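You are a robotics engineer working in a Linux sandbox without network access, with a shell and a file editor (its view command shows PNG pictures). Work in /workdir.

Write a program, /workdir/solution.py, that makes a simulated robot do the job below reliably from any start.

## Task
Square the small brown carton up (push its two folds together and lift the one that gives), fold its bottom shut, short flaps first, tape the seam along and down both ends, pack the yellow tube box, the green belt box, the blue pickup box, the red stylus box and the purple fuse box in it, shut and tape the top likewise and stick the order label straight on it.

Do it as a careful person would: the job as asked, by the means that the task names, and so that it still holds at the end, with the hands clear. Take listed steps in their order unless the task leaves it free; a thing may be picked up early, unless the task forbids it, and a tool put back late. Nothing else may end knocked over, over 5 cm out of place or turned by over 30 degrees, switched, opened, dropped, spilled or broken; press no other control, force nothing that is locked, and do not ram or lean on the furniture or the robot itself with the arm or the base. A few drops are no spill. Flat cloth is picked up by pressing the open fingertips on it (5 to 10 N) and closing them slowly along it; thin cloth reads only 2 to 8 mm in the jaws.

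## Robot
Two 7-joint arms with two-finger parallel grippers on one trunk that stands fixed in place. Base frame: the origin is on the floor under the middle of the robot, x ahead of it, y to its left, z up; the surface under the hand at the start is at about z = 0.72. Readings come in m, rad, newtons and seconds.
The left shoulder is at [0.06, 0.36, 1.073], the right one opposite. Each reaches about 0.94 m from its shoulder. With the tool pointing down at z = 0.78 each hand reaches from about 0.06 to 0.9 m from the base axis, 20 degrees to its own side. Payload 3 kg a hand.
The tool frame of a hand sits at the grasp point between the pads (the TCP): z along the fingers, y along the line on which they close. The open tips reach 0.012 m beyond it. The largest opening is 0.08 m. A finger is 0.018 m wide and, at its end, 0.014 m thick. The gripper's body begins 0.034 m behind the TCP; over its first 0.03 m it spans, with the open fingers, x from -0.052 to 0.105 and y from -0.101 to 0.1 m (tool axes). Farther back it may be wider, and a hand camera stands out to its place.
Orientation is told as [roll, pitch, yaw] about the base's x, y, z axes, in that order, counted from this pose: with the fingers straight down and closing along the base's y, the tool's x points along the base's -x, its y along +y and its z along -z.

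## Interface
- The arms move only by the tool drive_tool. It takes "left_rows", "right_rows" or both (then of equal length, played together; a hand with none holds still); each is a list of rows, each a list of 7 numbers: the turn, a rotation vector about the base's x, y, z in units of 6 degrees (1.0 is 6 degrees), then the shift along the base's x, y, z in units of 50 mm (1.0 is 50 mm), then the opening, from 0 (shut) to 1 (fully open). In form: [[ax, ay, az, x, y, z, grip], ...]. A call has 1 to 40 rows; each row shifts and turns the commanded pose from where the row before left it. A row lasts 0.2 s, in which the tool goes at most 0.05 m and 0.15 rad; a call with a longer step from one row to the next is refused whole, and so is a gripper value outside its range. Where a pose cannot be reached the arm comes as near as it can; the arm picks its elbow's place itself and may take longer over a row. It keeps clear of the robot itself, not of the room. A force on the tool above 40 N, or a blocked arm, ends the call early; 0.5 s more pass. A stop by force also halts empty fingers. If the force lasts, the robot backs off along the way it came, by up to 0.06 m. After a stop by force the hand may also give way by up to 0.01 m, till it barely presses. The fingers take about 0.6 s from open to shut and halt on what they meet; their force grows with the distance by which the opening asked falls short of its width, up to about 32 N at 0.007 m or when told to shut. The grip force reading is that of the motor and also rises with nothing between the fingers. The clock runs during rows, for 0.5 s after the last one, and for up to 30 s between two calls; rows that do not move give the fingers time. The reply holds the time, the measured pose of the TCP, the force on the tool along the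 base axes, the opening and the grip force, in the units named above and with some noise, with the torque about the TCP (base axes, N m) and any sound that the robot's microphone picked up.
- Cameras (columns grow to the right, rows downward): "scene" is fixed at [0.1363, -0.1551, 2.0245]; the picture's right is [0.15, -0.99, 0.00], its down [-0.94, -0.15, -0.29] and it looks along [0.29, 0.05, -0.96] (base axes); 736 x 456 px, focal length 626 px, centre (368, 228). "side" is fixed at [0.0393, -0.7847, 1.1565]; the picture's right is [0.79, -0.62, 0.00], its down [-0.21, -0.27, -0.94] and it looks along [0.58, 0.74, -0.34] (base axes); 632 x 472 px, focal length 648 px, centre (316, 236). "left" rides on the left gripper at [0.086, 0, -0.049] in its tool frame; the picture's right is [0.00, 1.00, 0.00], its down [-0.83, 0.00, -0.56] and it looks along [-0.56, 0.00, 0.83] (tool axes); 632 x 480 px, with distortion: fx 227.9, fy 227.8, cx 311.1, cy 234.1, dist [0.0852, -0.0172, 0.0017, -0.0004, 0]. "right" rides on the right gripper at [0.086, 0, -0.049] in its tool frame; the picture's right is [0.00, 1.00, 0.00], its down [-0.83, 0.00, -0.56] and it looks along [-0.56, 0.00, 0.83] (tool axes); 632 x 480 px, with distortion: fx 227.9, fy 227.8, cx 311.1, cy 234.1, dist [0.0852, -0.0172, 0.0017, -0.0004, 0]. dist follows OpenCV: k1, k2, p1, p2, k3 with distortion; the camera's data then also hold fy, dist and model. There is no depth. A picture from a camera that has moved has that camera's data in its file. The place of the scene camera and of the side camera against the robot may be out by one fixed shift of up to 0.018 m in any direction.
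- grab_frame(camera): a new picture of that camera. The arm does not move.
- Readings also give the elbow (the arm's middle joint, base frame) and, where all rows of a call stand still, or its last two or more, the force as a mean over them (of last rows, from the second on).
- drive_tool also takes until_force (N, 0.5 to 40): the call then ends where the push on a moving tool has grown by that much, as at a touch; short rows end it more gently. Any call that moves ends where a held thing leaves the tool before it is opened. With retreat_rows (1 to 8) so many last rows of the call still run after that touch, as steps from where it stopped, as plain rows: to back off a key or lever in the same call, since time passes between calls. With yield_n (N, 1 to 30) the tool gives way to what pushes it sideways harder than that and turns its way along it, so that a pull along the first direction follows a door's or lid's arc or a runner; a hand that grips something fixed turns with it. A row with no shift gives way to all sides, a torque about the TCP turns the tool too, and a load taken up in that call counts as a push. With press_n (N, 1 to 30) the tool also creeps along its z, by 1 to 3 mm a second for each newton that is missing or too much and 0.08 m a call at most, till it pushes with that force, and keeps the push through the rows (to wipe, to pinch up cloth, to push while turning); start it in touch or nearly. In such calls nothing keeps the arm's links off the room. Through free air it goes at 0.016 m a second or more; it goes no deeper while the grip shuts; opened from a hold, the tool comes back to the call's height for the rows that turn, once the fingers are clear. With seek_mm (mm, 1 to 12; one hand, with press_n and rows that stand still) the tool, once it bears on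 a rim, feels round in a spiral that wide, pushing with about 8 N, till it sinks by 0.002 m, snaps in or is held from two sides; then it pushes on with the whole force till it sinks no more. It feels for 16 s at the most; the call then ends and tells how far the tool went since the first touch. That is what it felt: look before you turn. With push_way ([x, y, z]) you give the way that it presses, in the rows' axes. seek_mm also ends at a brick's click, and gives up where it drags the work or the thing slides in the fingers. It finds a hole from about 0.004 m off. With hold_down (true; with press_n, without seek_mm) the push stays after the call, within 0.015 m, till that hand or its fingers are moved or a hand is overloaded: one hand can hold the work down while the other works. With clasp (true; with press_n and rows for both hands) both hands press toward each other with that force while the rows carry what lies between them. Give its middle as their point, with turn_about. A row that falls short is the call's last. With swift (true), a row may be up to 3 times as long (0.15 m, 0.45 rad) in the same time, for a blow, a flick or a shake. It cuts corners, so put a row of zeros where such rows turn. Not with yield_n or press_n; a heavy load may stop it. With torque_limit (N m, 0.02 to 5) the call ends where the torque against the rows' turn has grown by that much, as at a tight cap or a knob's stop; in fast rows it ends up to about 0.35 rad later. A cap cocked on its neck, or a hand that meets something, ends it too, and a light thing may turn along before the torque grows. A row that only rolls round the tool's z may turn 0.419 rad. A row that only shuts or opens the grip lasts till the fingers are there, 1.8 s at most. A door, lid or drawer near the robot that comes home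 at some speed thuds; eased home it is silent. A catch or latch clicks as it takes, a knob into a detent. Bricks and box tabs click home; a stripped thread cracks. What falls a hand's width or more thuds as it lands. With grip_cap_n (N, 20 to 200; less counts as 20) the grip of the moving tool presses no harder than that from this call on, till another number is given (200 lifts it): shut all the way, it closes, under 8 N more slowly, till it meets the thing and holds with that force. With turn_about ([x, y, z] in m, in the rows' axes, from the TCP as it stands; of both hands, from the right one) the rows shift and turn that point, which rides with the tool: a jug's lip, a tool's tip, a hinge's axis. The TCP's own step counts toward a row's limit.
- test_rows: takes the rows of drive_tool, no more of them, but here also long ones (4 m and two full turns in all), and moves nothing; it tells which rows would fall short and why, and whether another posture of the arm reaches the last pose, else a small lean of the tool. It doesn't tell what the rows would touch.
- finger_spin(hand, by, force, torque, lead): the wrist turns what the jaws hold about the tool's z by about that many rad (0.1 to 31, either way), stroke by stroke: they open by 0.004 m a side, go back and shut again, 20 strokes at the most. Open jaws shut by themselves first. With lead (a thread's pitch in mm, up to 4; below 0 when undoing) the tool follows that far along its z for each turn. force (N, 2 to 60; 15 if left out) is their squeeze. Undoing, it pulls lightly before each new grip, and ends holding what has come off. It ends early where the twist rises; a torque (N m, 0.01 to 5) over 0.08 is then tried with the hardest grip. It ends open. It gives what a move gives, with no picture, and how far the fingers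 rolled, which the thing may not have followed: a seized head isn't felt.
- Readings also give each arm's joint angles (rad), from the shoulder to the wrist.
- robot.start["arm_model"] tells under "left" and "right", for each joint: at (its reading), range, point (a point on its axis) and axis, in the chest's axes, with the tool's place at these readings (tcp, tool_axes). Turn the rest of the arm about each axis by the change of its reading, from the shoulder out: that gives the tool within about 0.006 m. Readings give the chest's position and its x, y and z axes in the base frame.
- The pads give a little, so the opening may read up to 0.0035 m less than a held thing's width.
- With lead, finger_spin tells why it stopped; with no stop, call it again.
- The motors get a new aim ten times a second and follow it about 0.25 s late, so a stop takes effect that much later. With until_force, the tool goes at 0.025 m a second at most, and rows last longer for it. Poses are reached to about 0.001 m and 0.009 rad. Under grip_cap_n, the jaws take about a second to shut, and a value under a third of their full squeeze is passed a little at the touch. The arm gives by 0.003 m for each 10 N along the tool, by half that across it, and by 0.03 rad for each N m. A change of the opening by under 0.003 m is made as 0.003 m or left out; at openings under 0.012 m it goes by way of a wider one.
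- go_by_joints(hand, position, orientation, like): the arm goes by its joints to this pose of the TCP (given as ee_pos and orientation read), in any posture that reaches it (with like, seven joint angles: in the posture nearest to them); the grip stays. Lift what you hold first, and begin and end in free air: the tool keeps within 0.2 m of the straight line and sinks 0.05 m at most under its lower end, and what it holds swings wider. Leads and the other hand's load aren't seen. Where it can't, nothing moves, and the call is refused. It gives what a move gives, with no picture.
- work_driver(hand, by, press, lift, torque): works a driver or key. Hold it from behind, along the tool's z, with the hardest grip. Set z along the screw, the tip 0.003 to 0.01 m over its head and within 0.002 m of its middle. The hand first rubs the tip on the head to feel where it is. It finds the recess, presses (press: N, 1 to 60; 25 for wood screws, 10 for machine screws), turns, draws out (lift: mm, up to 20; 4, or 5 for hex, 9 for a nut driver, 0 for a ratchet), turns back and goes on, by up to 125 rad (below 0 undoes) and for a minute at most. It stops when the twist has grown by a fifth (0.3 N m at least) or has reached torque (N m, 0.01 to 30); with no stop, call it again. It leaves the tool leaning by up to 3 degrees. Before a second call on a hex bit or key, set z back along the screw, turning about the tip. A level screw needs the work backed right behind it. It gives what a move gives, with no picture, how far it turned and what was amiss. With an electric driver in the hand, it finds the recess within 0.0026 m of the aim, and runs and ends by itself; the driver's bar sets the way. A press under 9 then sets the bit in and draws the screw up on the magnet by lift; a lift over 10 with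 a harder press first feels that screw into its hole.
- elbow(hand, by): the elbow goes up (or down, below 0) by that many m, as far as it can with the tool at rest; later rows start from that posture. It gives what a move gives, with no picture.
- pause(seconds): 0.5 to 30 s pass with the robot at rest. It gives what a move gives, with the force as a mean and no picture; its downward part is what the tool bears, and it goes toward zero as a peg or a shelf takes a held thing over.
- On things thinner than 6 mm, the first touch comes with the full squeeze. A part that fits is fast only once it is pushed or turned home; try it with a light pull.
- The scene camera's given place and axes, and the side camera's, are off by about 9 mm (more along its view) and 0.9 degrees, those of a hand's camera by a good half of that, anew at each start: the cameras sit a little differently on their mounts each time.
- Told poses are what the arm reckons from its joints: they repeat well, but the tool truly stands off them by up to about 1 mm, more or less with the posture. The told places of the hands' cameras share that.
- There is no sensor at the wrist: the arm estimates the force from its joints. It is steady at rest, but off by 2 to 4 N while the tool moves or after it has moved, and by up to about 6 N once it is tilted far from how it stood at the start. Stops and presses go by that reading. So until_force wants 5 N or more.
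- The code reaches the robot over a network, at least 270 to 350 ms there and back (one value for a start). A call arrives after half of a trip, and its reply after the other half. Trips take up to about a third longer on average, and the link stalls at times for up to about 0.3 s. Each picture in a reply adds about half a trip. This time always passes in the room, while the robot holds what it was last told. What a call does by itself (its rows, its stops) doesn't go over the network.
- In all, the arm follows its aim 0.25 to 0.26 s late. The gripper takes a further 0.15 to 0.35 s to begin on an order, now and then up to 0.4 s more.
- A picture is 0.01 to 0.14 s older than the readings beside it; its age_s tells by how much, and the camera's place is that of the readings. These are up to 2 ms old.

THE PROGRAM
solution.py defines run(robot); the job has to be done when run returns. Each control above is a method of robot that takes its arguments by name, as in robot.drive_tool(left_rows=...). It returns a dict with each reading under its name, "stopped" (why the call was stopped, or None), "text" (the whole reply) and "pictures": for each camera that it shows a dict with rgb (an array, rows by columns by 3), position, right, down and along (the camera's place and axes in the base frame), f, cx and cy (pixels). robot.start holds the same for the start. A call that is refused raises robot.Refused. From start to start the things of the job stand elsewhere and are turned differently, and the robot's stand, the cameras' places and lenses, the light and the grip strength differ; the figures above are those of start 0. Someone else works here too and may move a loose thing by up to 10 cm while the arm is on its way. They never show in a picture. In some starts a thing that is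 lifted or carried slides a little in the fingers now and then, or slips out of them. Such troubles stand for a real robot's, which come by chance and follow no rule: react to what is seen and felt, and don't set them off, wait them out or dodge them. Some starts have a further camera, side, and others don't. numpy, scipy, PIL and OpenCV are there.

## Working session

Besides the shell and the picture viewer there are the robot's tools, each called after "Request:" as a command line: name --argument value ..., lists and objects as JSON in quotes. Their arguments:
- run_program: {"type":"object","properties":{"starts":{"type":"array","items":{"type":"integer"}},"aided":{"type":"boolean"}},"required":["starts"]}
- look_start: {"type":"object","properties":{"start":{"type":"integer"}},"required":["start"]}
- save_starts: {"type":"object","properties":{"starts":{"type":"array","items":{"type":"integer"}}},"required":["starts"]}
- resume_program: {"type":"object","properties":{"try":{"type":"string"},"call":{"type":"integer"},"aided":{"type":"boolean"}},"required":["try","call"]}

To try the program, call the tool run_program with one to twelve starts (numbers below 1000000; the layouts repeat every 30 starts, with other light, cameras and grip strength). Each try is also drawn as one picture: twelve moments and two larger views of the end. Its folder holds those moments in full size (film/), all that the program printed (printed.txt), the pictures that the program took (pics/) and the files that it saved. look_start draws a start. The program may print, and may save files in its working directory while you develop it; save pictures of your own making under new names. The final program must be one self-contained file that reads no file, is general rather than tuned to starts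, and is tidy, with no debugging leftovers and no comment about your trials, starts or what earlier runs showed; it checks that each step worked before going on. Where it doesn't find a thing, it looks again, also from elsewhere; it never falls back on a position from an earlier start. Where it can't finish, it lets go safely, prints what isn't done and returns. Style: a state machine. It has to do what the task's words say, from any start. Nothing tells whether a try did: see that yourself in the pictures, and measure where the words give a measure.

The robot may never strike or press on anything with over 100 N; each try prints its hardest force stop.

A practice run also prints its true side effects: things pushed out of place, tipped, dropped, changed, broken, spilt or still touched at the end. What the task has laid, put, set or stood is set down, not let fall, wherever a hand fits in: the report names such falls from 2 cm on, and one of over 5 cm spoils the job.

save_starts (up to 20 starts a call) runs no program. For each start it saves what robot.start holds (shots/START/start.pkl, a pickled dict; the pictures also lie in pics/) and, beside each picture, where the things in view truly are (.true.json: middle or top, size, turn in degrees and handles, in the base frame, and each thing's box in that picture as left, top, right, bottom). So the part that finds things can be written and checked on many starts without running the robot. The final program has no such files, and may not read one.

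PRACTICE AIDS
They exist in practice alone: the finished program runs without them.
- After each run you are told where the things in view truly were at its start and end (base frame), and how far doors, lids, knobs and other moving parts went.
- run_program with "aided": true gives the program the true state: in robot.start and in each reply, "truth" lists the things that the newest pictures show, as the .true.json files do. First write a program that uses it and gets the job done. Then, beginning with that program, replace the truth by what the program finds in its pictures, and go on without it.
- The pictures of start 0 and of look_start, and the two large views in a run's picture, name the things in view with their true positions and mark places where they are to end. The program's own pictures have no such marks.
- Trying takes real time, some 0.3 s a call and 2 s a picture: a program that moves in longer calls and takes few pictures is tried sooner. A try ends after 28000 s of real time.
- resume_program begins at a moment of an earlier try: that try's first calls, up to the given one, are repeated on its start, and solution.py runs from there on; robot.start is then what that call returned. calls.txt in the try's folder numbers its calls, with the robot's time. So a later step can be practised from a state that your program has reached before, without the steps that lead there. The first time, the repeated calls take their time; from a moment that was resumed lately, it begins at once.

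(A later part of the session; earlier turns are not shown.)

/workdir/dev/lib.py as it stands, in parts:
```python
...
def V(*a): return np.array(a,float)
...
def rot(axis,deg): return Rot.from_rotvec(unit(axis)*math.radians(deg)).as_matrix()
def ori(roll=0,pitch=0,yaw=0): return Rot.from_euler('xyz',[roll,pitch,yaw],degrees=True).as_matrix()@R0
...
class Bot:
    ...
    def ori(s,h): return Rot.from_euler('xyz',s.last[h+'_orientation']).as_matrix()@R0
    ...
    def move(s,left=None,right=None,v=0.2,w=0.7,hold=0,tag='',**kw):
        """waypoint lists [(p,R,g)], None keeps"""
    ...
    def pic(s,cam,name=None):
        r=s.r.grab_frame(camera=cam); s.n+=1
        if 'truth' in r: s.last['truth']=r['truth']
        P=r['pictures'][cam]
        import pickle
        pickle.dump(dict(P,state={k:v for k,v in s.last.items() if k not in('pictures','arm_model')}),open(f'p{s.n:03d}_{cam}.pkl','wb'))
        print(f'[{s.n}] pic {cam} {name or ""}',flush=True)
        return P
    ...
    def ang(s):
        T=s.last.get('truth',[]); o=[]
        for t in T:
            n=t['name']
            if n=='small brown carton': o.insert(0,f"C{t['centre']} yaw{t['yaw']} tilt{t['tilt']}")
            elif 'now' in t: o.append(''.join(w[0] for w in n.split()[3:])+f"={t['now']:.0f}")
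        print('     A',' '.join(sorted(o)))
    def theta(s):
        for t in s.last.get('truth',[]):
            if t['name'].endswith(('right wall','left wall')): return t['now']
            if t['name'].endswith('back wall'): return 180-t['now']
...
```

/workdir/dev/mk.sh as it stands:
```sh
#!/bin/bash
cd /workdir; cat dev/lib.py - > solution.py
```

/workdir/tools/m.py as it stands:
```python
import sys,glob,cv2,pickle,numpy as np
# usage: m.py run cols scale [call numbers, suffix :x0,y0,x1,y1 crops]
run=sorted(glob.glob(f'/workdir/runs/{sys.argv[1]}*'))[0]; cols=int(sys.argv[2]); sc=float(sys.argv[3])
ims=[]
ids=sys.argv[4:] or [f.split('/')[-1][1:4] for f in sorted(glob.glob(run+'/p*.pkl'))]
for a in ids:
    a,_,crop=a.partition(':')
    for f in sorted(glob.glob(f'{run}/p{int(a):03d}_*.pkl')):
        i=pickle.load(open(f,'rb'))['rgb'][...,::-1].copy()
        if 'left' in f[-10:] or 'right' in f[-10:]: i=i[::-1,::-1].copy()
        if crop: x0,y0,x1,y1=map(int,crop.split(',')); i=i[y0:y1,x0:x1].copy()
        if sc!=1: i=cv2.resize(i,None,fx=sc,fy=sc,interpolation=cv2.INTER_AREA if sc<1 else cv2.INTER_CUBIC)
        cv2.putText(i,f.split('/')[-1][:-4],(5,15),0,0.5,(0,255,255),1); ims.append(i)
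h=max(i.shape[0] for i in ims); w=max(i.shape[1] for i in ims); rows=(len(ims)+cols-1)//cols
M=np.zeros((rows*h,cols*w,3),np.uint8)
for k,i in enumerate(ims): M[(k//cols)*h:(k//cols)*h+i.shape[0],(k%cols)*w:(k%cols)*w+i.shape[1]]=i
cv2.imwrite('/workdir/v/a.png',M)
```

Request:
resume_program --try "runs/010_start0" --call 6 --aided true

```text
start 0: the program ran to its end; ended at 28 s after 8 calls; force stops 0; side effects: none; picture: runs/017_start0/film.png
truly, at the start (base frame, m): small brown carton middle [0.528, -0.084, 0.732], turned -90.0 degrees; yellow tube box middle [0.679, 0.102, 0.747], turned -90.0 degrees; small brown carton inside top [0.491, -0.084, 0.801], turned -90.0 degrees; green belt box middle [0.599, 0.103, 0.741], turned -90.0 degrees; blue pickup box middle [0.514, 0.148, 0.747], turned -90.0 degrees; red stylus box middle [0.513, 0.068, 0.743], turned -90.0 degrees; purple fuse box middle [0.434, 0.104, 0.741], turned -90.0 degrees; order label middle [0.614, -0.41, 0.805], turned -90.0 degrees; small brown carton back wall middle [0.527, -0.219, 0.74], turned to 178.0 degrees (shut 90.0, open 0.0); small brown carton back top flap middle [0.604, -0.22, 0.74], turned to 0.0 degrees (shut 90.0, open 0.0); small brown carton right wall middle [0.527, -0.252, 0.734], turned to 2.0 degrees (shut 90.0, open 0.0); small brown carton right top flap middle [0.6, -0.252, 0.734], turned to -0.0 degrees (shut 90.0, open 0.0); packing job board middle [0.552, -0.202, 0.725], turned -90.0 degrees; small brown carton back bottom flap middle [0.449, -0.219, 0.74], turned to 0.0 degrees (shut 90.0, open 0.0); small brown carton right bottom flap middle [0.453, -0.251, 0.734], turned to -0.0 degrees (shut 90.0, open 0.0); label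 feeder middle [0.652, -0.41, 0.767], turned -90.0 degrees
truly, at the end (base frame, m): small brown carton middle [0.527, -0.177, 0.732], turned -90.0 degrees; yellow tube box middle [0.679, 0.102, 0.747], turned -90.0 degrees; small brown carton inside top [0.49, -0.177, 0.801], turned -90.0 degrees; red stylus box middle [0.513, 0.119, 0.743], turned -90.0 degrees; purple fuse box middle [0.434, 0.104, 0.741], turned -90.0 degrees; order label middle [0.614, -0.41, 0.805], turned -90.0 degrees; small brown carton back wall middle [0.527, -0.215, 0.865], turned to 106.4 degrees (shut 90.0, open 0.0); small brown carton back bottom flap middle [0.45, -0.214, 0.865], turned to 0.0 degrees (shut 90.0, open 0.0); small brown carton left wall middle [0.528, -0.094, 0.799], turned to 73.6 degrees (shut 90.0, open 0.0); small brown carton right wall middle [0.527, -0.298, 0.798], turned to 73.6 degrees (shut 90.0, open 0.0); small brown carton right bottom flap middle [0.453, -0.297, 0.798], turned to -0.0 degrees (shut 90.0, open 0.0); small brown carton back top flap middle [0.605, -0.215, 0.865], turned to 0.0 degrees (shut 90.0, open 0.0); small brown carton left bottom flap middle [0.454, -0.094, 0.799], turned to 0.0 degrees (shut 90.0, open 0.0); small brown carton left top flap middle [0.601, -0.094, 0.799], turned to 0.0 degrees (shut 90.0, open 0.0); small brown carton right top flap middle [0.601, -0.298, 0.798], turned to -0.0 degrees (shut 90.0, open 0.0); small brown carton front bottom flap middle [0.45, -0.177, 0.732], turned to 0.3 degrees (shut 90.0, open 0.0)
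truly, parts that move: small brown carton back wall turns from 90 (shut) to 0 (open) degrees: 178 at the start, 50.2 to 178 on the way, 106.4 at the end; small brown carton back top flap turns from 90 (shut) to 0 (open) degrees: 0 at the start, 0 to 0 on the way, 0 at the end; small brown carton right wall turns from 90 (shut) to 0 (open) degrees: 2 at the start, 2 to 129.8 on the way, 73.6 at the end; small brown carton right top flap turns from 90 (shut) to 0 (open) degrees: -0 at the start, -0 to -0 on the way, -0 at the end; small brown carton back bottom flap turns from 90 (shut) to 0 (open) degrees: 0 at the start, 0 to 0 on the way, 0 at the end; small brown carton right bottom flap turns from 90 (shut) to 0 (open) degrees: -0 at the start, -0 to -0 on the way, -0 at the end; small brown carton left wall turns from 90 (shut) to 0 (open) degrees: 74.6 at the start, 73.6 to 129.8 on the way, 73.6 at the end; small brown carton left bottom flap turns from 90 (shut) to 0 (open) degrees: 0 at the start, 0 to 0 on the way, 0 at the end
[1] both left+right rows=6 real=13.7 t=16.8 stop=None 
     l p=[0.5281, -0.0671, 0.7972] e=[ 0.1  1.7 -0.1] er=[-0.6 -0.2  0.2] F=[-0.7, 4.1, -1.5] T=[-0.56, -0.01, 0.18] w=0.0 gf=24.7
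     r p=[0.5141, -0.2727, 0.8962] e=[ 1.  -2.6  5.3] er=[-0.9 -0.2 -0.2] F=[1.2, -4.1, 10.9] T=[-0.61, -0.16, -0.06] w=0.08 gf=0.1
     A C[0.528, -0.183, 0.762] yaw-90.0 tilt17 bbf=0 btf=0 bw=83 lbf=0 ltf=0 lw=97 rbf=-0 rtf=-0 rw=97
[2] both left+right rows=7 real=13.4 t=19.0 stop=None 
     l p=[0.5274, -0.0855, 0.8516] e=[-0.6  1.4  0.6] er=[-0.6 -0.1  0.2] F=[-0.6, 3.0, 0.0] T=[-0.53, -0.07, 0.13] w=0.0 gf=24.5
     r p=[0.5142, -0.253, 0.9066] e=[ 1.1 -0.9  4.7] er=[-0.4 -0.3 -0.1] F=[0.3, -1.0, 10.5] T=[-0.4, -0.16, 0.05] w=0.079 gf=0.0
     A C[0.528, -0.198, 0.791] yaw-90.0 tilt36 bbf=0 btf=0 bw=50 lbf=0 ltf=0 lw=130 rbf=-0 rtf=-0 rw=130
[3] pic side 
     A C[0.528, -0.198, 0.791] yaw-90.0 tilt36 bbf=0 btf=0 bw=50 lbf=0 ltf=0 lw=130 rbf=-0 rw=130
[4] both left+right rows=9 real=19.4 t=22.2 stop=None 
     l p=[0.5272, -0.053, 0.7741] e=[-0.8  0.1 -0.4] er=[-0.2  0.2  0. ] F=[0.4, 0.3, -0.4] T=[-0.27, -0.02, 0.01] w=0.0 gf=24.4
     r p=[0.5141, -0.2517, 0.899] e=[1.  0.2 5.1] er=[-0.5 -0.3 -0.2] F=[-0.5, 3.4, 10.4] T=[-0.67, -0.02, 0.07] w=0.0792 gf=0.0
     A C[0.528, -0.177, 0.732] yaw-90.0 tilt0 bbf=0 btf=0 bw=90 lbf=0 ltf=0 lw=90 rbf=-0 rw=90
[5] pic side 
     A C[0.528, -0.177, 0.732] yaw-90.0 tilt0 bbf=0 btf=0 bw=90 fbf=0 lbf=0 ltf=0 lw=90 rbf=-0 rtf=-0 rw=90
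[6] both left+right rows=4 real=11.2 t=24.4 stop=None 
     l p=[0.5279, -0.044, 0.7476] e=[-0.1  0.2  1.8] er=[ 0.4 -0.1 -0.2] F=[-1.2, 0.0, 6.8] T=[0.46, 0.08, 0.19] w=0.0 gf=25.0
     r p=[0.5141, -0.2521, 0.8932] e=[ 1.  -0.   4.7] er=[-0.5 -0.3 -0.1] F=[2.4, 1.6, 7.1] T=[-0.67, 0.02, 0.14] w=0.0797 gf=0.0
     A C[0.528, -0.177, 0.732] yaw-90.0 tilt0 bbf=0 btf=0 bw=93 fbf=0 lbf=0 ltf=0 lw=87 rbf=-0 rtf=-0 rw=87
[7]  left+right rows=10 real=14.0 t=27.2 stop=None 
     l p=[0.5277, 0.0052, 0.7549] e=[-0.3 -0.6 -0.9] er=[ 0.  -0.1 -0.2] F=[0.0, 0.08, -1.65] T=[-0.3, -0.13, 0.2] w=0.0 gf=25.2
     r p=[0.513, -0.2914, 0.909] e=[-0.1  0.7  0.5] er=[ 0.1 -0.  -0.1] F=[1.25, 1.55, -0.58] T=[-0.04, 0.18, 0.1] w=0.08 gf=0.0
     A C[0.527, -0.177, 0.732] yaw-90.0 tilt0 bbf=0 btf=0 bw=106 fbf=0 lbf=0 ltf=0 lw=74 rbf=-0 rtf=-0 rw=74
[8] pic side 
     A C[0.527, -0.177, 0.732] yaw-90.0 tilt0 bbf=0 btf=0 bw=106 fbf=0 lbf=0 ltf=0 lw=74 rbf=-0 rtf=-0 rw=74
```

```bash
cd /workdir; python3 tools/m.py 017 3 0.9
```

```text
(no output)
```

View /workdir/v/a.png

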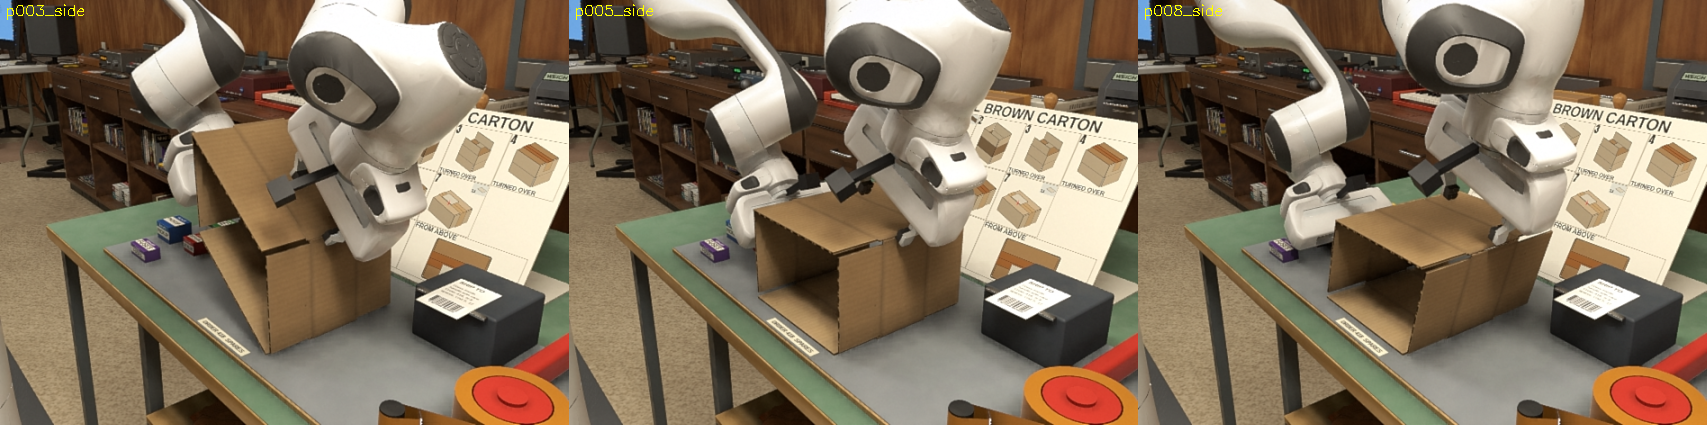

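```bash
cd /workdir; cut -c1-170 runs/011_start0/printed.txt
```

```text
[1] both left+right rows=8 real=16.1 t=17.7 stop=None 
     l p=[0.5272, -0.036, 0.7883] e=[-0.8  0.6 -0.3] er=[0.2 0.1 0.1] F=[-0.06, 0.51, -0.72] T=[-0.14, -0.07, 0.12] w=0.0 gf=24.3
     r p=[0.5141, -0.243, 0.8961] e=[ 0.7 -0.1  8.7] er=[-1.3 -0.3 -0.2] F=[-2.1, -0.08, 19.26] T=[-0.85, 0.19, 0.07] w=0.0789 gf=0.1
     A C[0.529, -0.179, 0.732] yaw-91.0 tilt0 bbf=0 btf=0 bw=89 lbf=0 ltf=0 lw=91 rbf=-0 rw=91
[2] both left+right rows=9 real=15.4 t=20.3 stop=None 
     l p=[0.5275, -0.0179, 0.8168] e=[-0.5  1.5 -0.2] er=[ 0.2 -0.   0.2] F=[0.42, 1.94, -1.75] T=[-0.07, 0.01, -0.22] w=0.0 gf=24.6
     r p=[0.5126, -0.1805, 0.8981] e=[-0.8  0.4  0.4] er=[-0.3  0.  -0.3] F=[0.89, 0.62, -0.97] T=[-0.15, -0.05, 0.07] w=0.08 gf=0.0
     A C[0.533, -0.158, 0.748] yaw-92.0 tilt8 bbf=0 btf=0 bw=60 lbf=0 ltf=0 lw=120 rbf=-0 rw=120
[3] pic side 
[4] both left+right rows=4 real=14.3 t=22.4 stop=None 
     l p=[0.5282, -0.0274, 0.8327] e=[ 0.2  2.8 -0.6] er=[ 0.1 -0.   0.2] F=[1.24, 5.58, -2.77] T=[-0.51, -0.03, -0.27] w=0.0 gf=24.6
     r p=[0.5129, -0.1665, 0.8997] e=[-0.5 -0.9  0.8] er=[-0.5  0.  -0.2] F=[-1.39, -2.51, 0.28] T=[-0.44, -0.23, -0.1] w=0.08 gf=0.1
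     A C[0.538, -0.157, 0.767] yaw-94.0 tilt19 bbf=0 btf=0 bw=45 lbf=0 ltf=0 lw=135 rbf=-0 rw=135
[5] pic side 
[6] both left+right rows=9 real=22.6 t=25.6 stop=None 
     l p=[0.5277, -0.0094, 0.7769] e=[-0.3 -7.4 11.9] er=[ 2.4 -0.1 -0.1] F=[0.35, -12.46, 32.88] T=[1.7, 0.4, 0.35] w=0.0 gf=24.9
     r p=[0.5118, -0.1734, 0.8908] e=[-1.6  0.4  0.5] er=[-0.1 -0.1 -0.2] F=[1.03, 2.63, 0.32] T=[-0.31, -0.05, 0.16] w=0.08 gf=0.0
     A C[0.538, -0.147, 0.732] yaw-94.0 tilt0 bbf=0 btf=0 bw=74 lbf=0 ltf=0 lw=106 rbf=-0 rw=106
[7] both left+right rows=8 real=20.3 t=28.0 stop=None 
     l p=[0.5295, 0.0029, 0.7631] e=[ 1.5  2.6 10.9] er=[-1.8 -0.5 -0.4] F=[-4.59, 8.17, 27.84] T=[-0.74, -0.01, 0.04] w=0.0 gf=24.7
     r p=[0.5117, -0.2154, 0.8778] e=[-1.7  1.5  0.5] er=[ 0.1 -0.2 -0.1] F=[0.69, 1.03, 0.34] T=[-0.25, -0.08, 0.09] w=0.08 gf=0.2
     A C[0.539, -0.147, 0.732] yaw-94.0 tilt0 bbf=0 bw=75 lbf=0 ltf=0 lw=105 rbf=-0 rtf=-0 rw=105
[8] pic side 
[9]  left+right rows=11 real=24.2 t=31.5 stop=None 
     l p=[0.529, 0.0329, 0.7551] e=[1.  2.6 2.9] er=[-1.   0.2  0.1] F=[2.19, 4.48, 8.59] T=[-0.58, 0.16, 0.24] w=0.0 gf=25.1
     r p=[0.512, -0.2753, 0.8778] e=[-1.4  1.6  0.5] er=[ 0.1 -0.2 -0.1] F=[0.9, 3.51, -1.54] T=[-0.28, -0.02, 0.1] w=0.08 gf=0.1
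     A C[0.539, -0.147, 0.744] yaw-94.0 tilt7 bbf=0 bw=69 lbf=0 ltf=0 lw=111 rbf=-0 rtf=-0 rw=111
[10] pic side 
```

```bash
cd /workdir; dev/mk.sh <<'E'
def run(robot):
    b=Bot(robot); b.g['left']=0; b.g['right']=1
    tr=V(0,-0.04,0.012)
    b.p['left']=b.p['left']-V(0.0021,0.0049,-0.0004); b.p['right']=b.p['right']-V(0.0002,-0.0016,0.0026)
    b.R['left']=rot(X,-38)@ori(yaw=90); b.R['right']=ori(roll=12)
    c=b.p['right']+b.R['right']@tr; print(c)
    H=V(c[0],c[1],0)+V(0,0.135*math.cos(math.radians(73)),0.7335)
    def at(th,dz,r=3):
        t=math.radians(th); R=ori(roll=r)
        return (H+0.135*V(0,-math.cos(t),math.sin(t))+V(0,0,dz)-R@tr,R,1)
    b.move(right=[at(76,-0.006)],v=0.03,w=0.3,tag='both',hold=1); b.ang()
    b.move(right=[at(80,-0.006),at(90,-0.006)],left=[(b.p['left']+V(0,0.012,0.01),),(b.p['left']+V(0,0.03,0.04),)],v=0.08,tag='both',hold=1); b.ang()
    b.move(right=[at(100,-0.005),at(112,-0.004),at(124,-0.003)],left=[(b.p['left']+V(0,0.05,0.05),),(b.p['left']+V(0,0.1,0.1),),(b.p['left']+V(0,0.15,0.12),)],v=0.15,tag='both',hold=1); b.ang(); b.pic('side'); b.ang()
    b.move(right=[at(135,-0.002),at(146,-0.001),at(157,0.0)],v=0.1,tag='right',hold=1); b.ang(); b.pic('side'); b.ang()
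    b.move(right=[at(140,0.0),at(125,0.002),at(110,0.004),at(100,0.008),at(90,0.02),at(85,0.05)],v=0.1,tag='right',hold=1); b.ang(); b.pic('side'); b.ang()
E
```

```text
(no output)
```

Request:
resume_program --try "runs/010_start0" --call 6 --aided true

```text
start 0: the program ran to its end; ended at 28 s after 8 calls; force stops 1, the hardest at 43 N; side effects: none; picture: runs/018_start0/film.png
truly, at the start (base frame, m): small brown carton middle [0.528, -0.084, 0.732], turned -90.0 degrees; yellow tube box middle [0.679, 0.102, 0.747], turned -90.0 degrees; small brown carton inside top [0.491, -0.084, 0.801], turned -90.0 degrees; green belt box middle [0.599, 0.103, 0.741], turned -90.0 degrees; blue pickup box middle [0.514, 0.148, 0.747], turned -90.0 degrees; red stylus box middle [0.513, 0.068, 0.743], turned -90.0 degrees; purple fuse box middle [0.434, 0.104, 0.741], turned -90.0 degrees; order label middle [0.614, -0.41, 0.805], turned -90.0 degrees; small brown carton back wall middle [0.527, -0.219, 0.74], turned to 178.0 degrees (shut 90.0, open 0.0); small brown carton back top flap middle [0.604, -0.22, 0.74], turned to 0.0 degrees (shut 90.0, open 0.0); small brown carton right wall middle [0.527, -0.252, 0.734], turned to 2.0 degrees (shut 90.0, open 0.0); small brown carton right top flap middle [0.6, -0.252, 0.734], turned to -0.0 degrees (shut 90.0, open 0.0); packing job board middle [0.552, -0.202, 0.725], turned -90.0 degrees; small brown carton back bottom flap middle [0.449, -0.219, 0.74], turned to 0.0 degrees (shut 90.0, open 0.0); small brown carton right bottom flap middle [0.453, -0.251, 0.734], turned to -0.0 degrees (shut 90.0, open 0.0); label feeder middle [0.652, -0.41, 0.767], turned -90.0 degrees
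truly, at the end (base frame, m): small brown carton middle [0.528, -0.179, 0.732], turned -91.0 degrees; yellow tube box middle [0.679, 0.102, 0.747], turned -90.0 degrees; small brown carton inside top [0.491, -0.179, 0.801], turned -91.0 degrees; green belt box middle [0.599, 0.103, 0.741], turned -90.0 degrees; blue pickup box middle [0.514, 0.148, 0.747], turned -90.0 degrees; red stylus box middle [0.513, 0.068, 0.743], turned -90.0 degrees; purple fuse box middle [0.434, 0.104, 0.741], turned -90.0 degrees; order label middle [0.614, -0.41, 0.805], turned -90.0 degrees; small brown carton back wall middle [0.528, -0.195, 0.87], turned to 96.8 degrees (shut 90.0, open 0.0); small brown carton back bottom flap middle [0.45, -0.194, 0.87], turned to 0.0 degrees (shut 90.0, open 0.0); small brown carton back top flap middle [0.606, -0.196, 0.87], turned to 0.0 degrees (shut 90.0, open 0.0); small brown carton right wall middle [0.526, -0.289, 0.801], turned to 83.2 degrees (shut 90.0, open 0.0); small brown carton right bottom flap middle [0.453, -0.288, 0.8], turned to -0.0 degrees (shut 90.0, open 0.0); small brown carton right top flap middle [0.6, -0.29, 0.8], turned to -0.0 degrees (shut 90.0, open 0.0); small brown carton left wall middle [0.53, -0.085, 0.801], turned to 83.2 degrees (shut 90.0, open 0.0); packing job board middle [0.552, -0.202, 0.725], turned -90.0 degrees
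truly, parts that move: small brown carton back wall turns from 90 (shut) to 0 (open) degrees: 178 at the start, 45 to 178 on the way, 96.8 at the end; small brown carton back top flap turns from 90 (shut) to 0 (open) degrees: 0 at the start, 0 to 0 on the way, 0 at the end; small brown carton right wall turns from 90 (shut) to 0 (open) degrees: 2 at the start, 2 to 135 on the way, 83.2 at the end; small brown carton right top flap turns from 90 (shut) to 0 (open) degrees: -0 at the start, -0 to -0 on the way, -0 at the end; small brown carton back bottom flap turns from 90 (shut) to 0 (open) degrees: 0 at the start, 0 to 0 on the way, 0 at the end; small brown carton right bottom flap turns from 90 (shut) to 0 (open) degrees: -0 at the start, -0 to -0 on the way, -0 at the end; small brown carton left wall turns from 90 (shut) to 0 (open) degrees: 74.6 at the start, 74.6 to 135 on the way, 83.2 at the end; small brown carton left bottom flap turns from 90 (shut) to 0 (open) degrees: 0 at the start, 0 to 0 on the way, 0 at the end
0.31883096  0.85894576]
[1] both right rows=4 real=14.4 t=16.4 stop=None 
     l p=[0.5302, -0.0633, 0.7453] e=[ 2.2  6.2 -1.7] er=[-1.4 -0.   0.3] F=[0.6, 14.7, -4.6] T=[-1.18, -0.25, 0.19] w=0.0 gf=24.7
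     r p=[0.514, -0.276, 0.8796] e=[ 0.9 -3.3  7. ] er=[ 1.3 -0.2 -0.4] F=[-4.6, -12.5, 14.6] T=[0.26, -0.16, -0.04] w=0.08 gf=0.1
     A C[0.53, -0.18, 0.735] yaw-91.0 tilt2 bbf=0 btf=0 bw=104 lbf=0 ltf=0 lw=76 rbf=-0 rtf=-0 rw=76
[2] both left+right rows=5 real=15.1 t=18.2 stop=None 
     l p=[0.5275, -0.0389, 0.7872] e=[-0.5  0.6  0.2] er=[-0.1  0.1 -0.1] F=[0.0, 1.0, -0.2] T=[-0.02, -0.06, 0.04] w=0.0 gf=24.5
     r p=[0.5144, -0.2398, 0.8828] e=[1.3 0.2 6.2] er=[-0.2 -0.3 -0.1] F=[-0.1, -0.2, 13.7] T=[-0.54, -0.02, -0.02] w=0.08 gf=0.0
     A C[0.529, -0.177, 0.732] yaw-91.0 tilt0 bbf=0 btf=0 bw=91 lbf=0 ltf=0 lw=89 rbf=-0 rtf=-0 rw=89
[3] both left+right rows=9 real=20.6 t=20.9 stop=None 
     l p=[0.5272, 0.1115, 0.9074] e=[-0.8  1.   0.4] er=[-0.1  0.1 -0.1] F=[-0.7, 0.6, -1.1] T=[-0.2, -0.29, 0.14] w=0.0 gf=25.3
     r p=[0.5141, -0.1609, 0.8613] e=[1.  3.7 4.8] er=[-0.3 -0.5  0.2] F=[2.4, 5.6, 10.2] T=[-0.48, -0.02, 0.15] w=0.079 gf=0.0
     A C[0.529, -0.177, 0.732] yaw-91.0 tilt0 bbf=0 btf=0 bw=56 fbf=0 lw=124 rbf=-0 rtf=-0 rw=124
[4] pic side 
     A C[0.529, -0.177, 0.732] yaw-91.0 tilt0 bbf=0 btf=0 bw=56 fbf=0 lbf=0 lw=124 rbf=-0 rtf=-0 rw=124
[5] right right rows=7 real=13.0 t=23.1 stop=stopped in row 5 (right hand): the force on the tool passed its limit at 43 N (the readings are from after the stop); the commanded pose is now the measured one ['stopped in row 5 (right hand): the force on the tool passed its limit at 43 N (the readings are from after the stop); the commanded pose is now the measured one']
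     r p=[0.5159, -0.1398, 0.8449] e=[  2.8 -24.   44.6] er=[-2.  -0.1 -0.5] F=[2.0, 2.2, 0.4] T=[-0.33, -0.06, 0.24] w=0.0798 gf=0.0
     A C[0.529, -0.175, 0.732] yaw-91.0 tilt0 bbf=0 btf=0 bw=45 fbf=0 lbf=0 lw=135 rbf=-0 rtf=-0 rw=135
[6] pic side 
     A C[0.529, -0.175, 0.732] yaw-91.0 tilt0 bbf=0 btf=0 bw=45 fbf=0 lbf=0 lw=135 rbf=-0 rtf=-0 rw=135
[7] right right rows=12 real=19.2 t=26.8 stop=None 
     r p=[0.513, -0.253, 0.9309] e=[-0.1 -1.2 -1.2] er=[ 0.3  0.1 -0. ] F=[1.0, 0.4, -1.0] T=[-0.07, 0.15, 0.02] w=0.08 gf=0.0
     A C[0.528, -0.179, 0.732] yaw-91.0 tilt0 bbf=0 btf=0 bw=97 fbf=0 lbf=0 lw=83 rbf=-0 rtf=-0 rw=83
[8] pic side 
     A C[0.528, -0.179, 0.732] yaw-91.0 tilt0 bbf=0 btf=0 bw=97 lbf=0 lw=83 rbf=-0 rtf=-0 rw=83
```

```bash
cd /workdir; python3 tools/m.py 018 3 0.9
```

```text
(no output)
```

View /workdir/v/a.png

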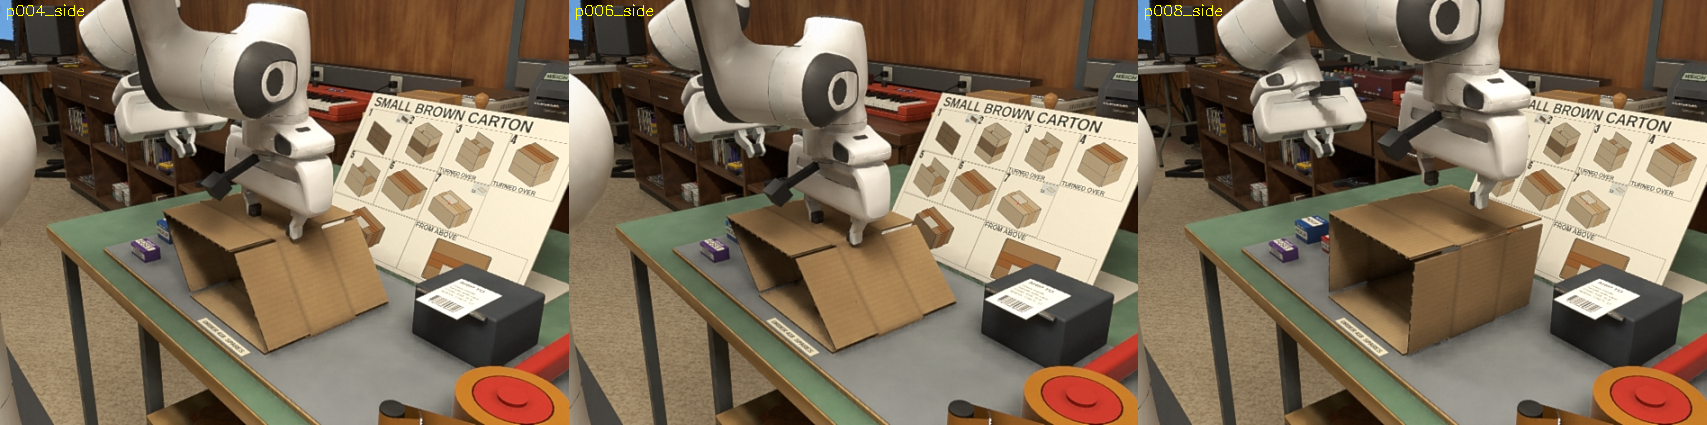

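```bash
cd /workdir; dev/mk.sh <<'E'
def run(robot):
    b=Bot(robot); b.g['left']=0; b.g['right']=1
    def at(th,dz):
        t=math.radians(th)
        return (V(0.528,-0.179,0.7335+0.0035+0.012+dz)+0.135*V(0,-math.cos(t),math.sin(t)),ori(),1)
    th=83
    for peak,hold in ((120,0),(130,0),(130,25)):
        b.move(right=[at(th,0.015),at(th,0.0),at(th,-0.004),at(100,-0.004),at(110,-0.003),at(120,-0.002),at(peak,-0.001)],v=[0.2,0.05,0.03,0.1,0.1,0.1,0.1],tag='right',hold=hold); b.ang()
        b.move(right=[at(115,0.0),at(105,0.003),at(95,0.008),at(90,0.02)],v=0.1,tag='right',hold=2); b.ang()
        th=b.theta()
E
```

```text
(no output)
```

Request:
resume_program --try "runs/018_start0" --call 8 --aided true

```text
start 0: the program ran to its end; ended at 26 s after 6 calls; force stops 0; side effects: sc carton right is still touched; sc carton back is still touched; sc carton left is still touched; sc carton left bottom is still touched; picture: runs/019_start0/film.png
truly, at the start (base frame, m): small brown carton middle [0.528, -0.084, 0.732], turned -90.0 degrees; yellow tube box middle [0.679, 0.102, 0.747], turned -90.0 degrees; small brown carton inside top [0.491, -0.084, 0.801], turned -90.0 degrees; green belt box middle [0.599, 0.103, 0.741], turned -90.0 degrees; blue pickup box middle [0.514, 0.148, 0.747], turned -90.0 degrees; red stylus box middle [0.513, 0.068, 0.743], turned -90.0 degrees; purple fuse box middle [0.434, 0.104, 0.741], turned -90.0 degrees; order label middle [0.614, -0.41, 0.805], turned -90.0 degrees; small brown carton back wall middle [0.527, -0.219, 0.74], turned to 178.0 degrees (shut 90.0, open 0.0); small brown carton back top flap middle [0.604, -0.22, 0.74], turned to 0.0 degrees (shut 90.0, open 0.0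); small brown carton right wall middle [0.527, -0.252, 0.734], turned to 2.0 degrees (shut 90.0, open 0.0); small brown carton right top flap middle [0.6, -0.252, 0.734], turned to -0.0 degrees (shut 90.0, open 0.0); packing job board middle [0.552, -0.202, 0.725], turned -90.0 degrees; small brown carton back bottom flap middle [0.449, -0.219, 0.74], turned to 0.0 degrees (shut 90.0, open 0.0); small brown carton right bottom flap middle [0.453, -0.251, 0.734], turned to -0.0 degrees (shut 90.0, open 0.0); label feeder middle [0.652, -0.41, 0.767], turned -90.0 degrees
truly, at the end (base frame, m): small brown carton middle [0.541, -0.183, 0.755], turned -90.0 degrees; yellow tube box middle [0.679, 0.102, 0.747], turned -90.0 degrees; small brown carton inside top [0.504, -0.184, 0.825], turned -90.0 degrees; blue pickup box middle [0.514, 0.148, 0.747], turned -90.0 degrees; purple fuse box middle [0.434, 0.104, 0.741], turned -90.0 degrees; order label middle [0.614, -0.41, 0.805], turned -90.0 degrees; small brown carton left wall middle [0.541, -0.036, 0.807], turned to 132.9 degrees (shut 90.0, open 0.0); small brown carton back wall middle [0.541, -0.092, 0.859], turned to 47.1 degrees (shut 90.0, open 0.0); small brown carton left bottom flap middle [0.467, -0.038, 0.809], turned to 3.9 degrees (shut 90.0, open 0.0); small brown carton left top flap middle [0.615, -0.036, 0.806], turned to 0.0 degrees (shut 90.0, open 0.0); small brown carton back bottom flap middle [0.464, -0.092, 0.859], turned to -0.8 degrees (shut 90.0, open 0.0); small brown carton right wall middle [0.541, -0.239, 0.807], turned to 132.9 degrees (shut 90.0, open 0.0); small brown carton back top flap middle [0.619, -0.092, 0.858], turned to 0.0 degrees (shut 90.0, open 0.0); small brown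 carton right bottom flap middle [0.468, -0.239, 0.808], turned to -0.0 degrees (shut 90.0, open 0.0); small brown carton front bottom flap middle [0.463, -0.183, 0.756], turned to 0.2 degrees (shut 90.0, open 0.0); small brown carton right top flap middle [0.615, -0.239, 0.807], turned to -0.0 degrees (shut 90.0, open 0.0)
truly, parts that move: small brown carton back wall turns from 90 (shut) to 0 (open) degrees: 178 at the start, 47.1 to 178 on the way, 47.1 at the end; small brown carton back top flap turns from 90 (shut) to 0 (open) degrees: 0 at the start, 0 to 0 on the way, 0 at the end; small brown carton right wall turns from 90 (shut) to 0 (open) degrees: 2 at the start, 2 to 132.9 on the way, 132.9 at the end; small brown carton right top flap turns from 90 (shut) to 0 (open) degrees: -0 at the start, -0 to -0 on the way, -0 at the end; small brown carton back bottom flap turns from 90 (shut) to 0 (open) degrees: 0 at the start, -0.8 to 0 on the way, -0.8 at the end; small brown carton right bottom flap turns from 90 (shut) to 0 (open) degrees: -0 at the start, -0 to -0 on the way, -0 at the end; small brown carton left wall turns from 90 (shut) to 0 (open) degrees: 76.4 at the start, 76.4 to 132.9 on the way, 132.9 at the end; small brown carton left bottom flap turns from 90 (shut) to 0 (open) degrees: 0 at the start, 0 to 3.9 on the way, 3.9 at the end
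m; short by 0.009 m and 0.0 rad)']
     r p=[0.5288, -0.1514, 0.872] e=[  0.8 -39.9   7.1] er=[ 1.2  0.2 -0.5] F=[2.2, -28.8, 10.5] T=[0.79, 0.0, 0.11] w=0.0801 gf=0.1
     A C[0.541, -0.182, 0.754] yaw-90.0 tilt0 bbf=-0 btf=0 bw=48 fbf=0 ftf=0 lbf=4 ltf=0 lw=132 rbf=-0 rtf=-0 rw=132
[2] right right rows=9 real=7.2 t=21.9 stop=None ['right hand out of reach, approached as far as the arm can: row 1 (row 1: the arm would meet the other arm; short by 0.015 m and 0.017 rad)']
     r p=[0.5286, -0.1512, 0.8719] e=[  0.6  27.8 -32.1] er=[ 1.4  0.2 -0.5] F=[2.3, -28.2, 9.7] T=[0.67, -0.01, 0.12] w=0.0801 gf=0.1
     A C[0.541, -0.183, 0.755] yaw-90.0 tilt1 bbf=-1 btf=0 bw=47 fbf=0 ftf=0 lbf=4 ltf=0 lw=133 rbf=-0 rtf=-0 rw=133
[3] right right rows=15 real=6.4 t=22.9 stop=None ['right hand out of reach, approached as far as the arm can: row 1 (row 1: the arm would meet the other arm; short by 0.032 m and 0.017 rad)']
     r p=[0.5286, -0.1512, 0.8719] e=[  0.6 -59.   20.5] er=[ 1.4  0.2 -0.5] F=[2.3, -28.1, 9.8] T=[0.67, 0.0, 0.11] w=0.0801 gf=0.0
     A C[0.541, -0.183, 0.755] yaw-90.0 tilt1 bbf=-1 btf=0 bw=47 fbf=0 ftf=0 lbf=4 ltf=0 lw=133 rbf=-0 rtf=-0 rw=133
[4] right right rows=9 real=6.2 t=24.0 stop=None ['right hand out of reach, approached as far as the arm can: row 1 (row 1: the arm would meet the other arm; short by 0.015 m and 0.017 rad)']
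     r p=[0.5285, -0.1512, 0.8719] e=[  0.5  27.8 -32.1] er=[ 1.4  0.2 -0.5] F=[2.2, -28.2, 9.7] T=[0.7, 0.0, 0.08] w=0.0801 gf=0.7
     A C[0.541, -0.183, 0.755] yaw-90.0 tilt1 bbf=-1 btf=0 bw=47 fbf=0 ftf=0 lbf=4 ltf=0 lw=133 rbf=-0 rtf=-0 rw=133
[5] right right rows=40 real=6.9 t=25.1 stop=None ['right hand out of reach, approached as far as the arm can: row 1 (row 1: the arm would meet the other arm; short by 0.032 m and 0.017 rad)']
     r p=[0.5285, -0.1512, 0.8719] e=[  0.5 -59.   20.5] er=[ 1.4  0.2 -0.5] F=[2.3, -28.2, 9.7] T=[0.66, -0.01, 0.13] w=0.0801 gf=0.3
     A C[0.541, -0.183, 0.755] yaw-90.0 tilt1 bbf=-1 btf=0 bw=47 fbf=0 ftf=0 lbf=4 ltf=0 lw=133 rbf=-0 rtf=-0 rw=133
[6] right right rows=9 real=6.3 t=26.1 stop=None ['right hand out of reach, approached as far as the arm can: row 1 (row 1: the arm would meet the other arm; short by 0.015 m and 0.017 rad)']
     r p=[0.5285, -0.1512, 0.8719] e=[  0.5  27.8 -32.1] er=[ 1.4  0.2 -0.5] F=[2.2, -28.2, 9.7] T=[0.68, 0.0, 0.11] w=0.0801 gf=0.0
     A C[0.541, -0.183, 0.755] yaw-90.0 tilt1 bbf=-1 btf=0 bw=47 fbf=0 ftf=0 lbf=4 ltf=0 lw=133 rbf=-0 rtf=-0 rw=133
```

```bash
cd /workdir; tail -3 runs/018_start0/calls.txt
```

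```text
12 23.4 s grab_frame
13 26.8 s drive_tool
14 27.2 s grab_frame
```

Request:
resume_program --try "runs/018_start0" --call 14 --aided true

```text
start 0: the program ran to its end; ended at 50 s after 6 calls; force stops 1, the hardest at 43 N; side effects: none; picture: runs/020_start0/film.png
truly, at the start (base frame, m): small brown carton middle [0.528, -0.084, 0.732], turned -90.0 degrees; yellow tube box middle [0.679, 0.102, 0.747], turned -90.0 degrees; small brown carton inside top [0.491, -0.084, 0.801], turned -90.0 degrees; green belt box middle [0.599, 0.103, 0.741], turned -90.0 degrees; blue pickup box middle [0.514, 0.148, 0.747], turned -90.0 degrees; red stylus box middle [0.513, 0.068, 0.743], turned -90.0 degrees; purple fuse box middle [0.434, 0.104, 0.741], turned -90.0 degrees; order label middle [0.614, -0.41, 0.805], turned -90.0 degrees; small brown carton back wall middle [0.527, -0.219, 0.74], turned to 178.0 degrees (shut 90.0, open 0.0); small brown carton back top flap middle [0.604, -0.22, 0.74], turned to 0.0 degrees (shut 90.0, open 0.0); small brown carton right wall middle [0.527, -0.252, 0.734], turned to 2.0 degrees (shut 90.0, open 0.0); small brown carton right top flap middle [0.6, -0.252, 0.734], turned to -0.0 degrees (shut 90.0, open 0.0); packing job board middle [0.552, -0.202, 0.725], turned -90.0 degrees; small brown carton back bottom flap middle [0.449, -0.219, 0.74], turned to 0.0 degrees (shut 90.0, open 0.0); small brown carton right bottom flap middle [0.453, -0.251, 0.734], turned to -0.0 degrees (shut 90.0, open 0.0); label feeder middle [0.652, -0.41, 0.767], turned -90.0 degrees
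truly, at the end (base frame, m): small brown carton middle [0.527, -0.181, 0.732], turned -90.0 degrees; yellow tube box middle [0.679, 0.102, 0.747], turned -90.0 degrees; small brown carton inside top [0.49, -0.181, 0.801], turned -90.0 degrees; green belt box middle [0.599, 0.103, 0.741], turned -90.0 degrees; blue pickup box middle [0.514, 0.148, 0.747], turned -90.0 degrees; red stylus box middle [0.513, 0.068, 0.743], turned -90.0 degrees; purple fuse box middle [0.434, 0.104, 0.741], turned -90.0 degrees; order label middle [0.614, -0.41, 0.805], turned -90.0 degrees; small brown carton back wall middle [0.527, -0.193, 0.87], turned to 95.0 degrees (shut 90.0, open 0.0); small brown carton back top flap middle [0.605, -0.193, 0.87], turned to 0.0 degrees (shut 90.0, open 0.0); small brown carton back bottom flap middle [0.449, -0.192, 0.87], turned to 0.0 degrees (shut 90.0, open 0.0); small brown carton left wall middle [0.528, -0.085, 0.801], turned to 85.0 degrees (shut 90.0, open 0.0); small brown carton right wall middle [0.526, -0.289, 0.801], turned to 85.0 degrees (shut 90.0, open 0.0); small brown carton left top flap middle [0.602, -0.086, 0.801], turned to -0.0 degrees (shut 90.0, open 0.0); small brown carton left bottom flap middle [0.454, -0.085, 0.801], turned to -0.0 degrees (shut 90.0, open 0.0); small brown carton right top flap middle [0.6, -0.289, 0.801], turned to -0.0 degrees (shut 90.0, open 0.0)
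truly, parts that move: small brown carton back wall turns from 90 (shut) to 0 (open) degrees: 178 at the start, 45 to 178 on the way, 95 at the end; small brown carton back top flap turns from 90 (shut) to 0 (open) degrees: 0 at the start, 0 to 0 on the way, 0 at the end; small brown carton right wall turns from 90 (shut) to 0 (open) degrees: 2 at the start, 2 to 135 on the way, 85 at the end; small brown carton right top flap turns from 90 (shut) to 0 (open) degrees: -0 at the start, -0 to -0 on the way, -0 at the end; small brown carton back bottom flap turns from 90 (shut) to 0 (open) degrees: 0 at the start, 0 to 0 on the way, 0 at the end; small brown carton right bottom flap turns from 90 (shut) to 0 (open) degrees: -0 at the start, -0 to -0 on the way, -0 at the end; small brown carton left wall turns from 90 (shut) to 0 (open) degrees: 76.4 at the start, 76.4 to 135 on the way, 85 at the end; small brown carton left bottom flap turns from 90 (shut) to 0 (open) degrees: 0 at the start, 0 to 0 on the way, -0 at the end
[1] right right rows=12 real=17.2 t=30.6 stop=None 
     r p=[0.5285, -0.1109, 0.8664] e=[0.5 0.6 1.5] er=[-0.  -0.3 -0.2] F=[1.1, 2.0, 2.3] T=[-0.12, -0.08, 0.14] w=0.08 gf=0.1
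     A C[0.528, -0.179, 0.732] yaw-91.0 tilt0 bbf=0 btf=0 bw=60 fbf=0 lbf=0 ltf=0 lw=120 rw=120
[2] right right rows=8 real=16.3 t=33.0 stop=None 
     r p=[0.5274, -0.179, 0.9035] e=[-0.6  0.  -0.5] er=[-0.1 -0.1 -0.1] F=[2.1, 2.42, -0.1] T=[-0.4, 0.17, 0.08] w=0.08 gf=0.1
     A C[0.528, -0.18, 0.732] yaw-91.0 tilt0 bbf=0 btf=0 bw=97 lbf=0 ltf=0 lw=83 rbf=-0 rtf=-0 rw=83
[3] right right rows=12 real=19.5 t=36.3 stop=None 
     r p=[0.5286, -0.092, 0.8527] e=[0.6 0.2 1.3] er=[-0.  -0.3 -0.2] F=[3.1, 3.7, 4.1] T=[-0.18, 0.09, 0.12] w=0.08 gf=0.1
     A C[0.528, -0.18, 0.732] yaw-91.0 tilt0 bbf=0 btf=0 bw=50 fbf=0 ftf=0 lbf=0 ltf=0 lw=130 rw=130
[4] right right rows=9 real=13.8 t=38.9 stop=None 
     r p=[0.5274, -0.1794, 0.9041] e=[-0.6 -0.4  0.1] er=[-0.1 -0.2 -0.1] F=[0.9, 2.57, -1.06] T=[-0.33, 0.08, 0.07] w=0.08 gf=0.1
     A C[0.528, -0.18, 0.732] yaw-91.0 tilt0 bbf=0 btf=0 bw=96 lbf=0 ltf=0 lw=84 rbf=-0 rtf=-0 rw=84
[5] right right rows=37 real=41.6 t=47.2 stop=None 
     r p=[0.5284, -0.0917, 0.8523] e=[0.4 0.5 0.9] er=[-0.  -0.3 -0.1] F=[1.18, 2.98, 2.69] T=[-0.25, -0.13, 0.17] w=0.08 gf=0.1
     A C[0.527, -0.18, 0.732] yaw-91.0 tilt0 bbf=0 btf=0 bw=49 fbf=0 ftf=0 lbf=-0 ltf=-0 lw=131 rw=131
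[6] right right rows=9 real=11.9 t=49.8 stop=None 
     r p=[0.5276, -0.1794, 0.9039] e=[-0.4 -0.4 -0.1] er=[-0.1 -0.2 -0.1] F=[-0.39, 1.42, 0.46] T=[-0.2, -0.16, -0.03] w=0.08 gf=0.1
     A C[0.527, -0.181, 0.732] yaw-90.0 tilt0 bbf=0 btf=0 bw=95 lbf=-0 ltf=-0 lw=85 rbf=-0 rtf=-0 rw=85
```

```bash
cd /workdir; tail -1 runs/020_start0/calls.txt; cat >> dev/lib.py <<'E'
def clasp(c,psi,gap,tau=30,g=0.5):
    out=[]
    for s in (1,-1):
        R=rot(Y,psi)@rot(X,-s*(90-tau))@ori(yaw=90*s)
        out.append((c+V(0,s*(0.1035+gap),0)-R@V(0.009,0,0.012),R,g))
    return out
def both(b,W,**kw): return b.move(left=[w[0] for w in W],right=[w[1] for w in W],tag='both',**kw)
E
dev/mk.sh <<'E'
def run(robot):
    b=Bot(robot); b.g['left']=0; b.g['right']=1; b.q=True
    c=V(0.527,-0.188,0.811)
    b.move(right=[(V(0.5,-0.33,0.96),ori(roll=20,yaw=-45),0.5)],tag='right')
    both(b,[clasp(c+V(0,0,0.07),-35,0.035),clasp(c+V(0,0,0.01),-35,0.02),clasp(c,-35,0.006),clasp(c,-35,-0.004)],v=[0.2,0.15,0.08,0.03],hold=1); b.pic('side'); b.ang()
    e=V(0.502,-0.152,0.841)
    both(b,[clasp(V(0.52,-0.17,0.87),-25,-0.004),clasp(V(0.505,-0.152,0.89),10,-0.004),clasp(e+V(0,0,0.02),55,-0.004),clasp(e+V(0,0,0.001),55,-0.004)],v=[0.15,0.15,0.15,0.04],hold=1); b.pic('side'); b.ang()
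    both(b,[clasp(e,55,0.006),clasp(e+V(0,0,0.01),50,0.03),clasp(e+V(0,0,0.12),0,0.06)],v=[0.04,0.1,0.2]); b.pic('side'); b.ang()
E
```

```text
20 49.8 s drive_tool
```

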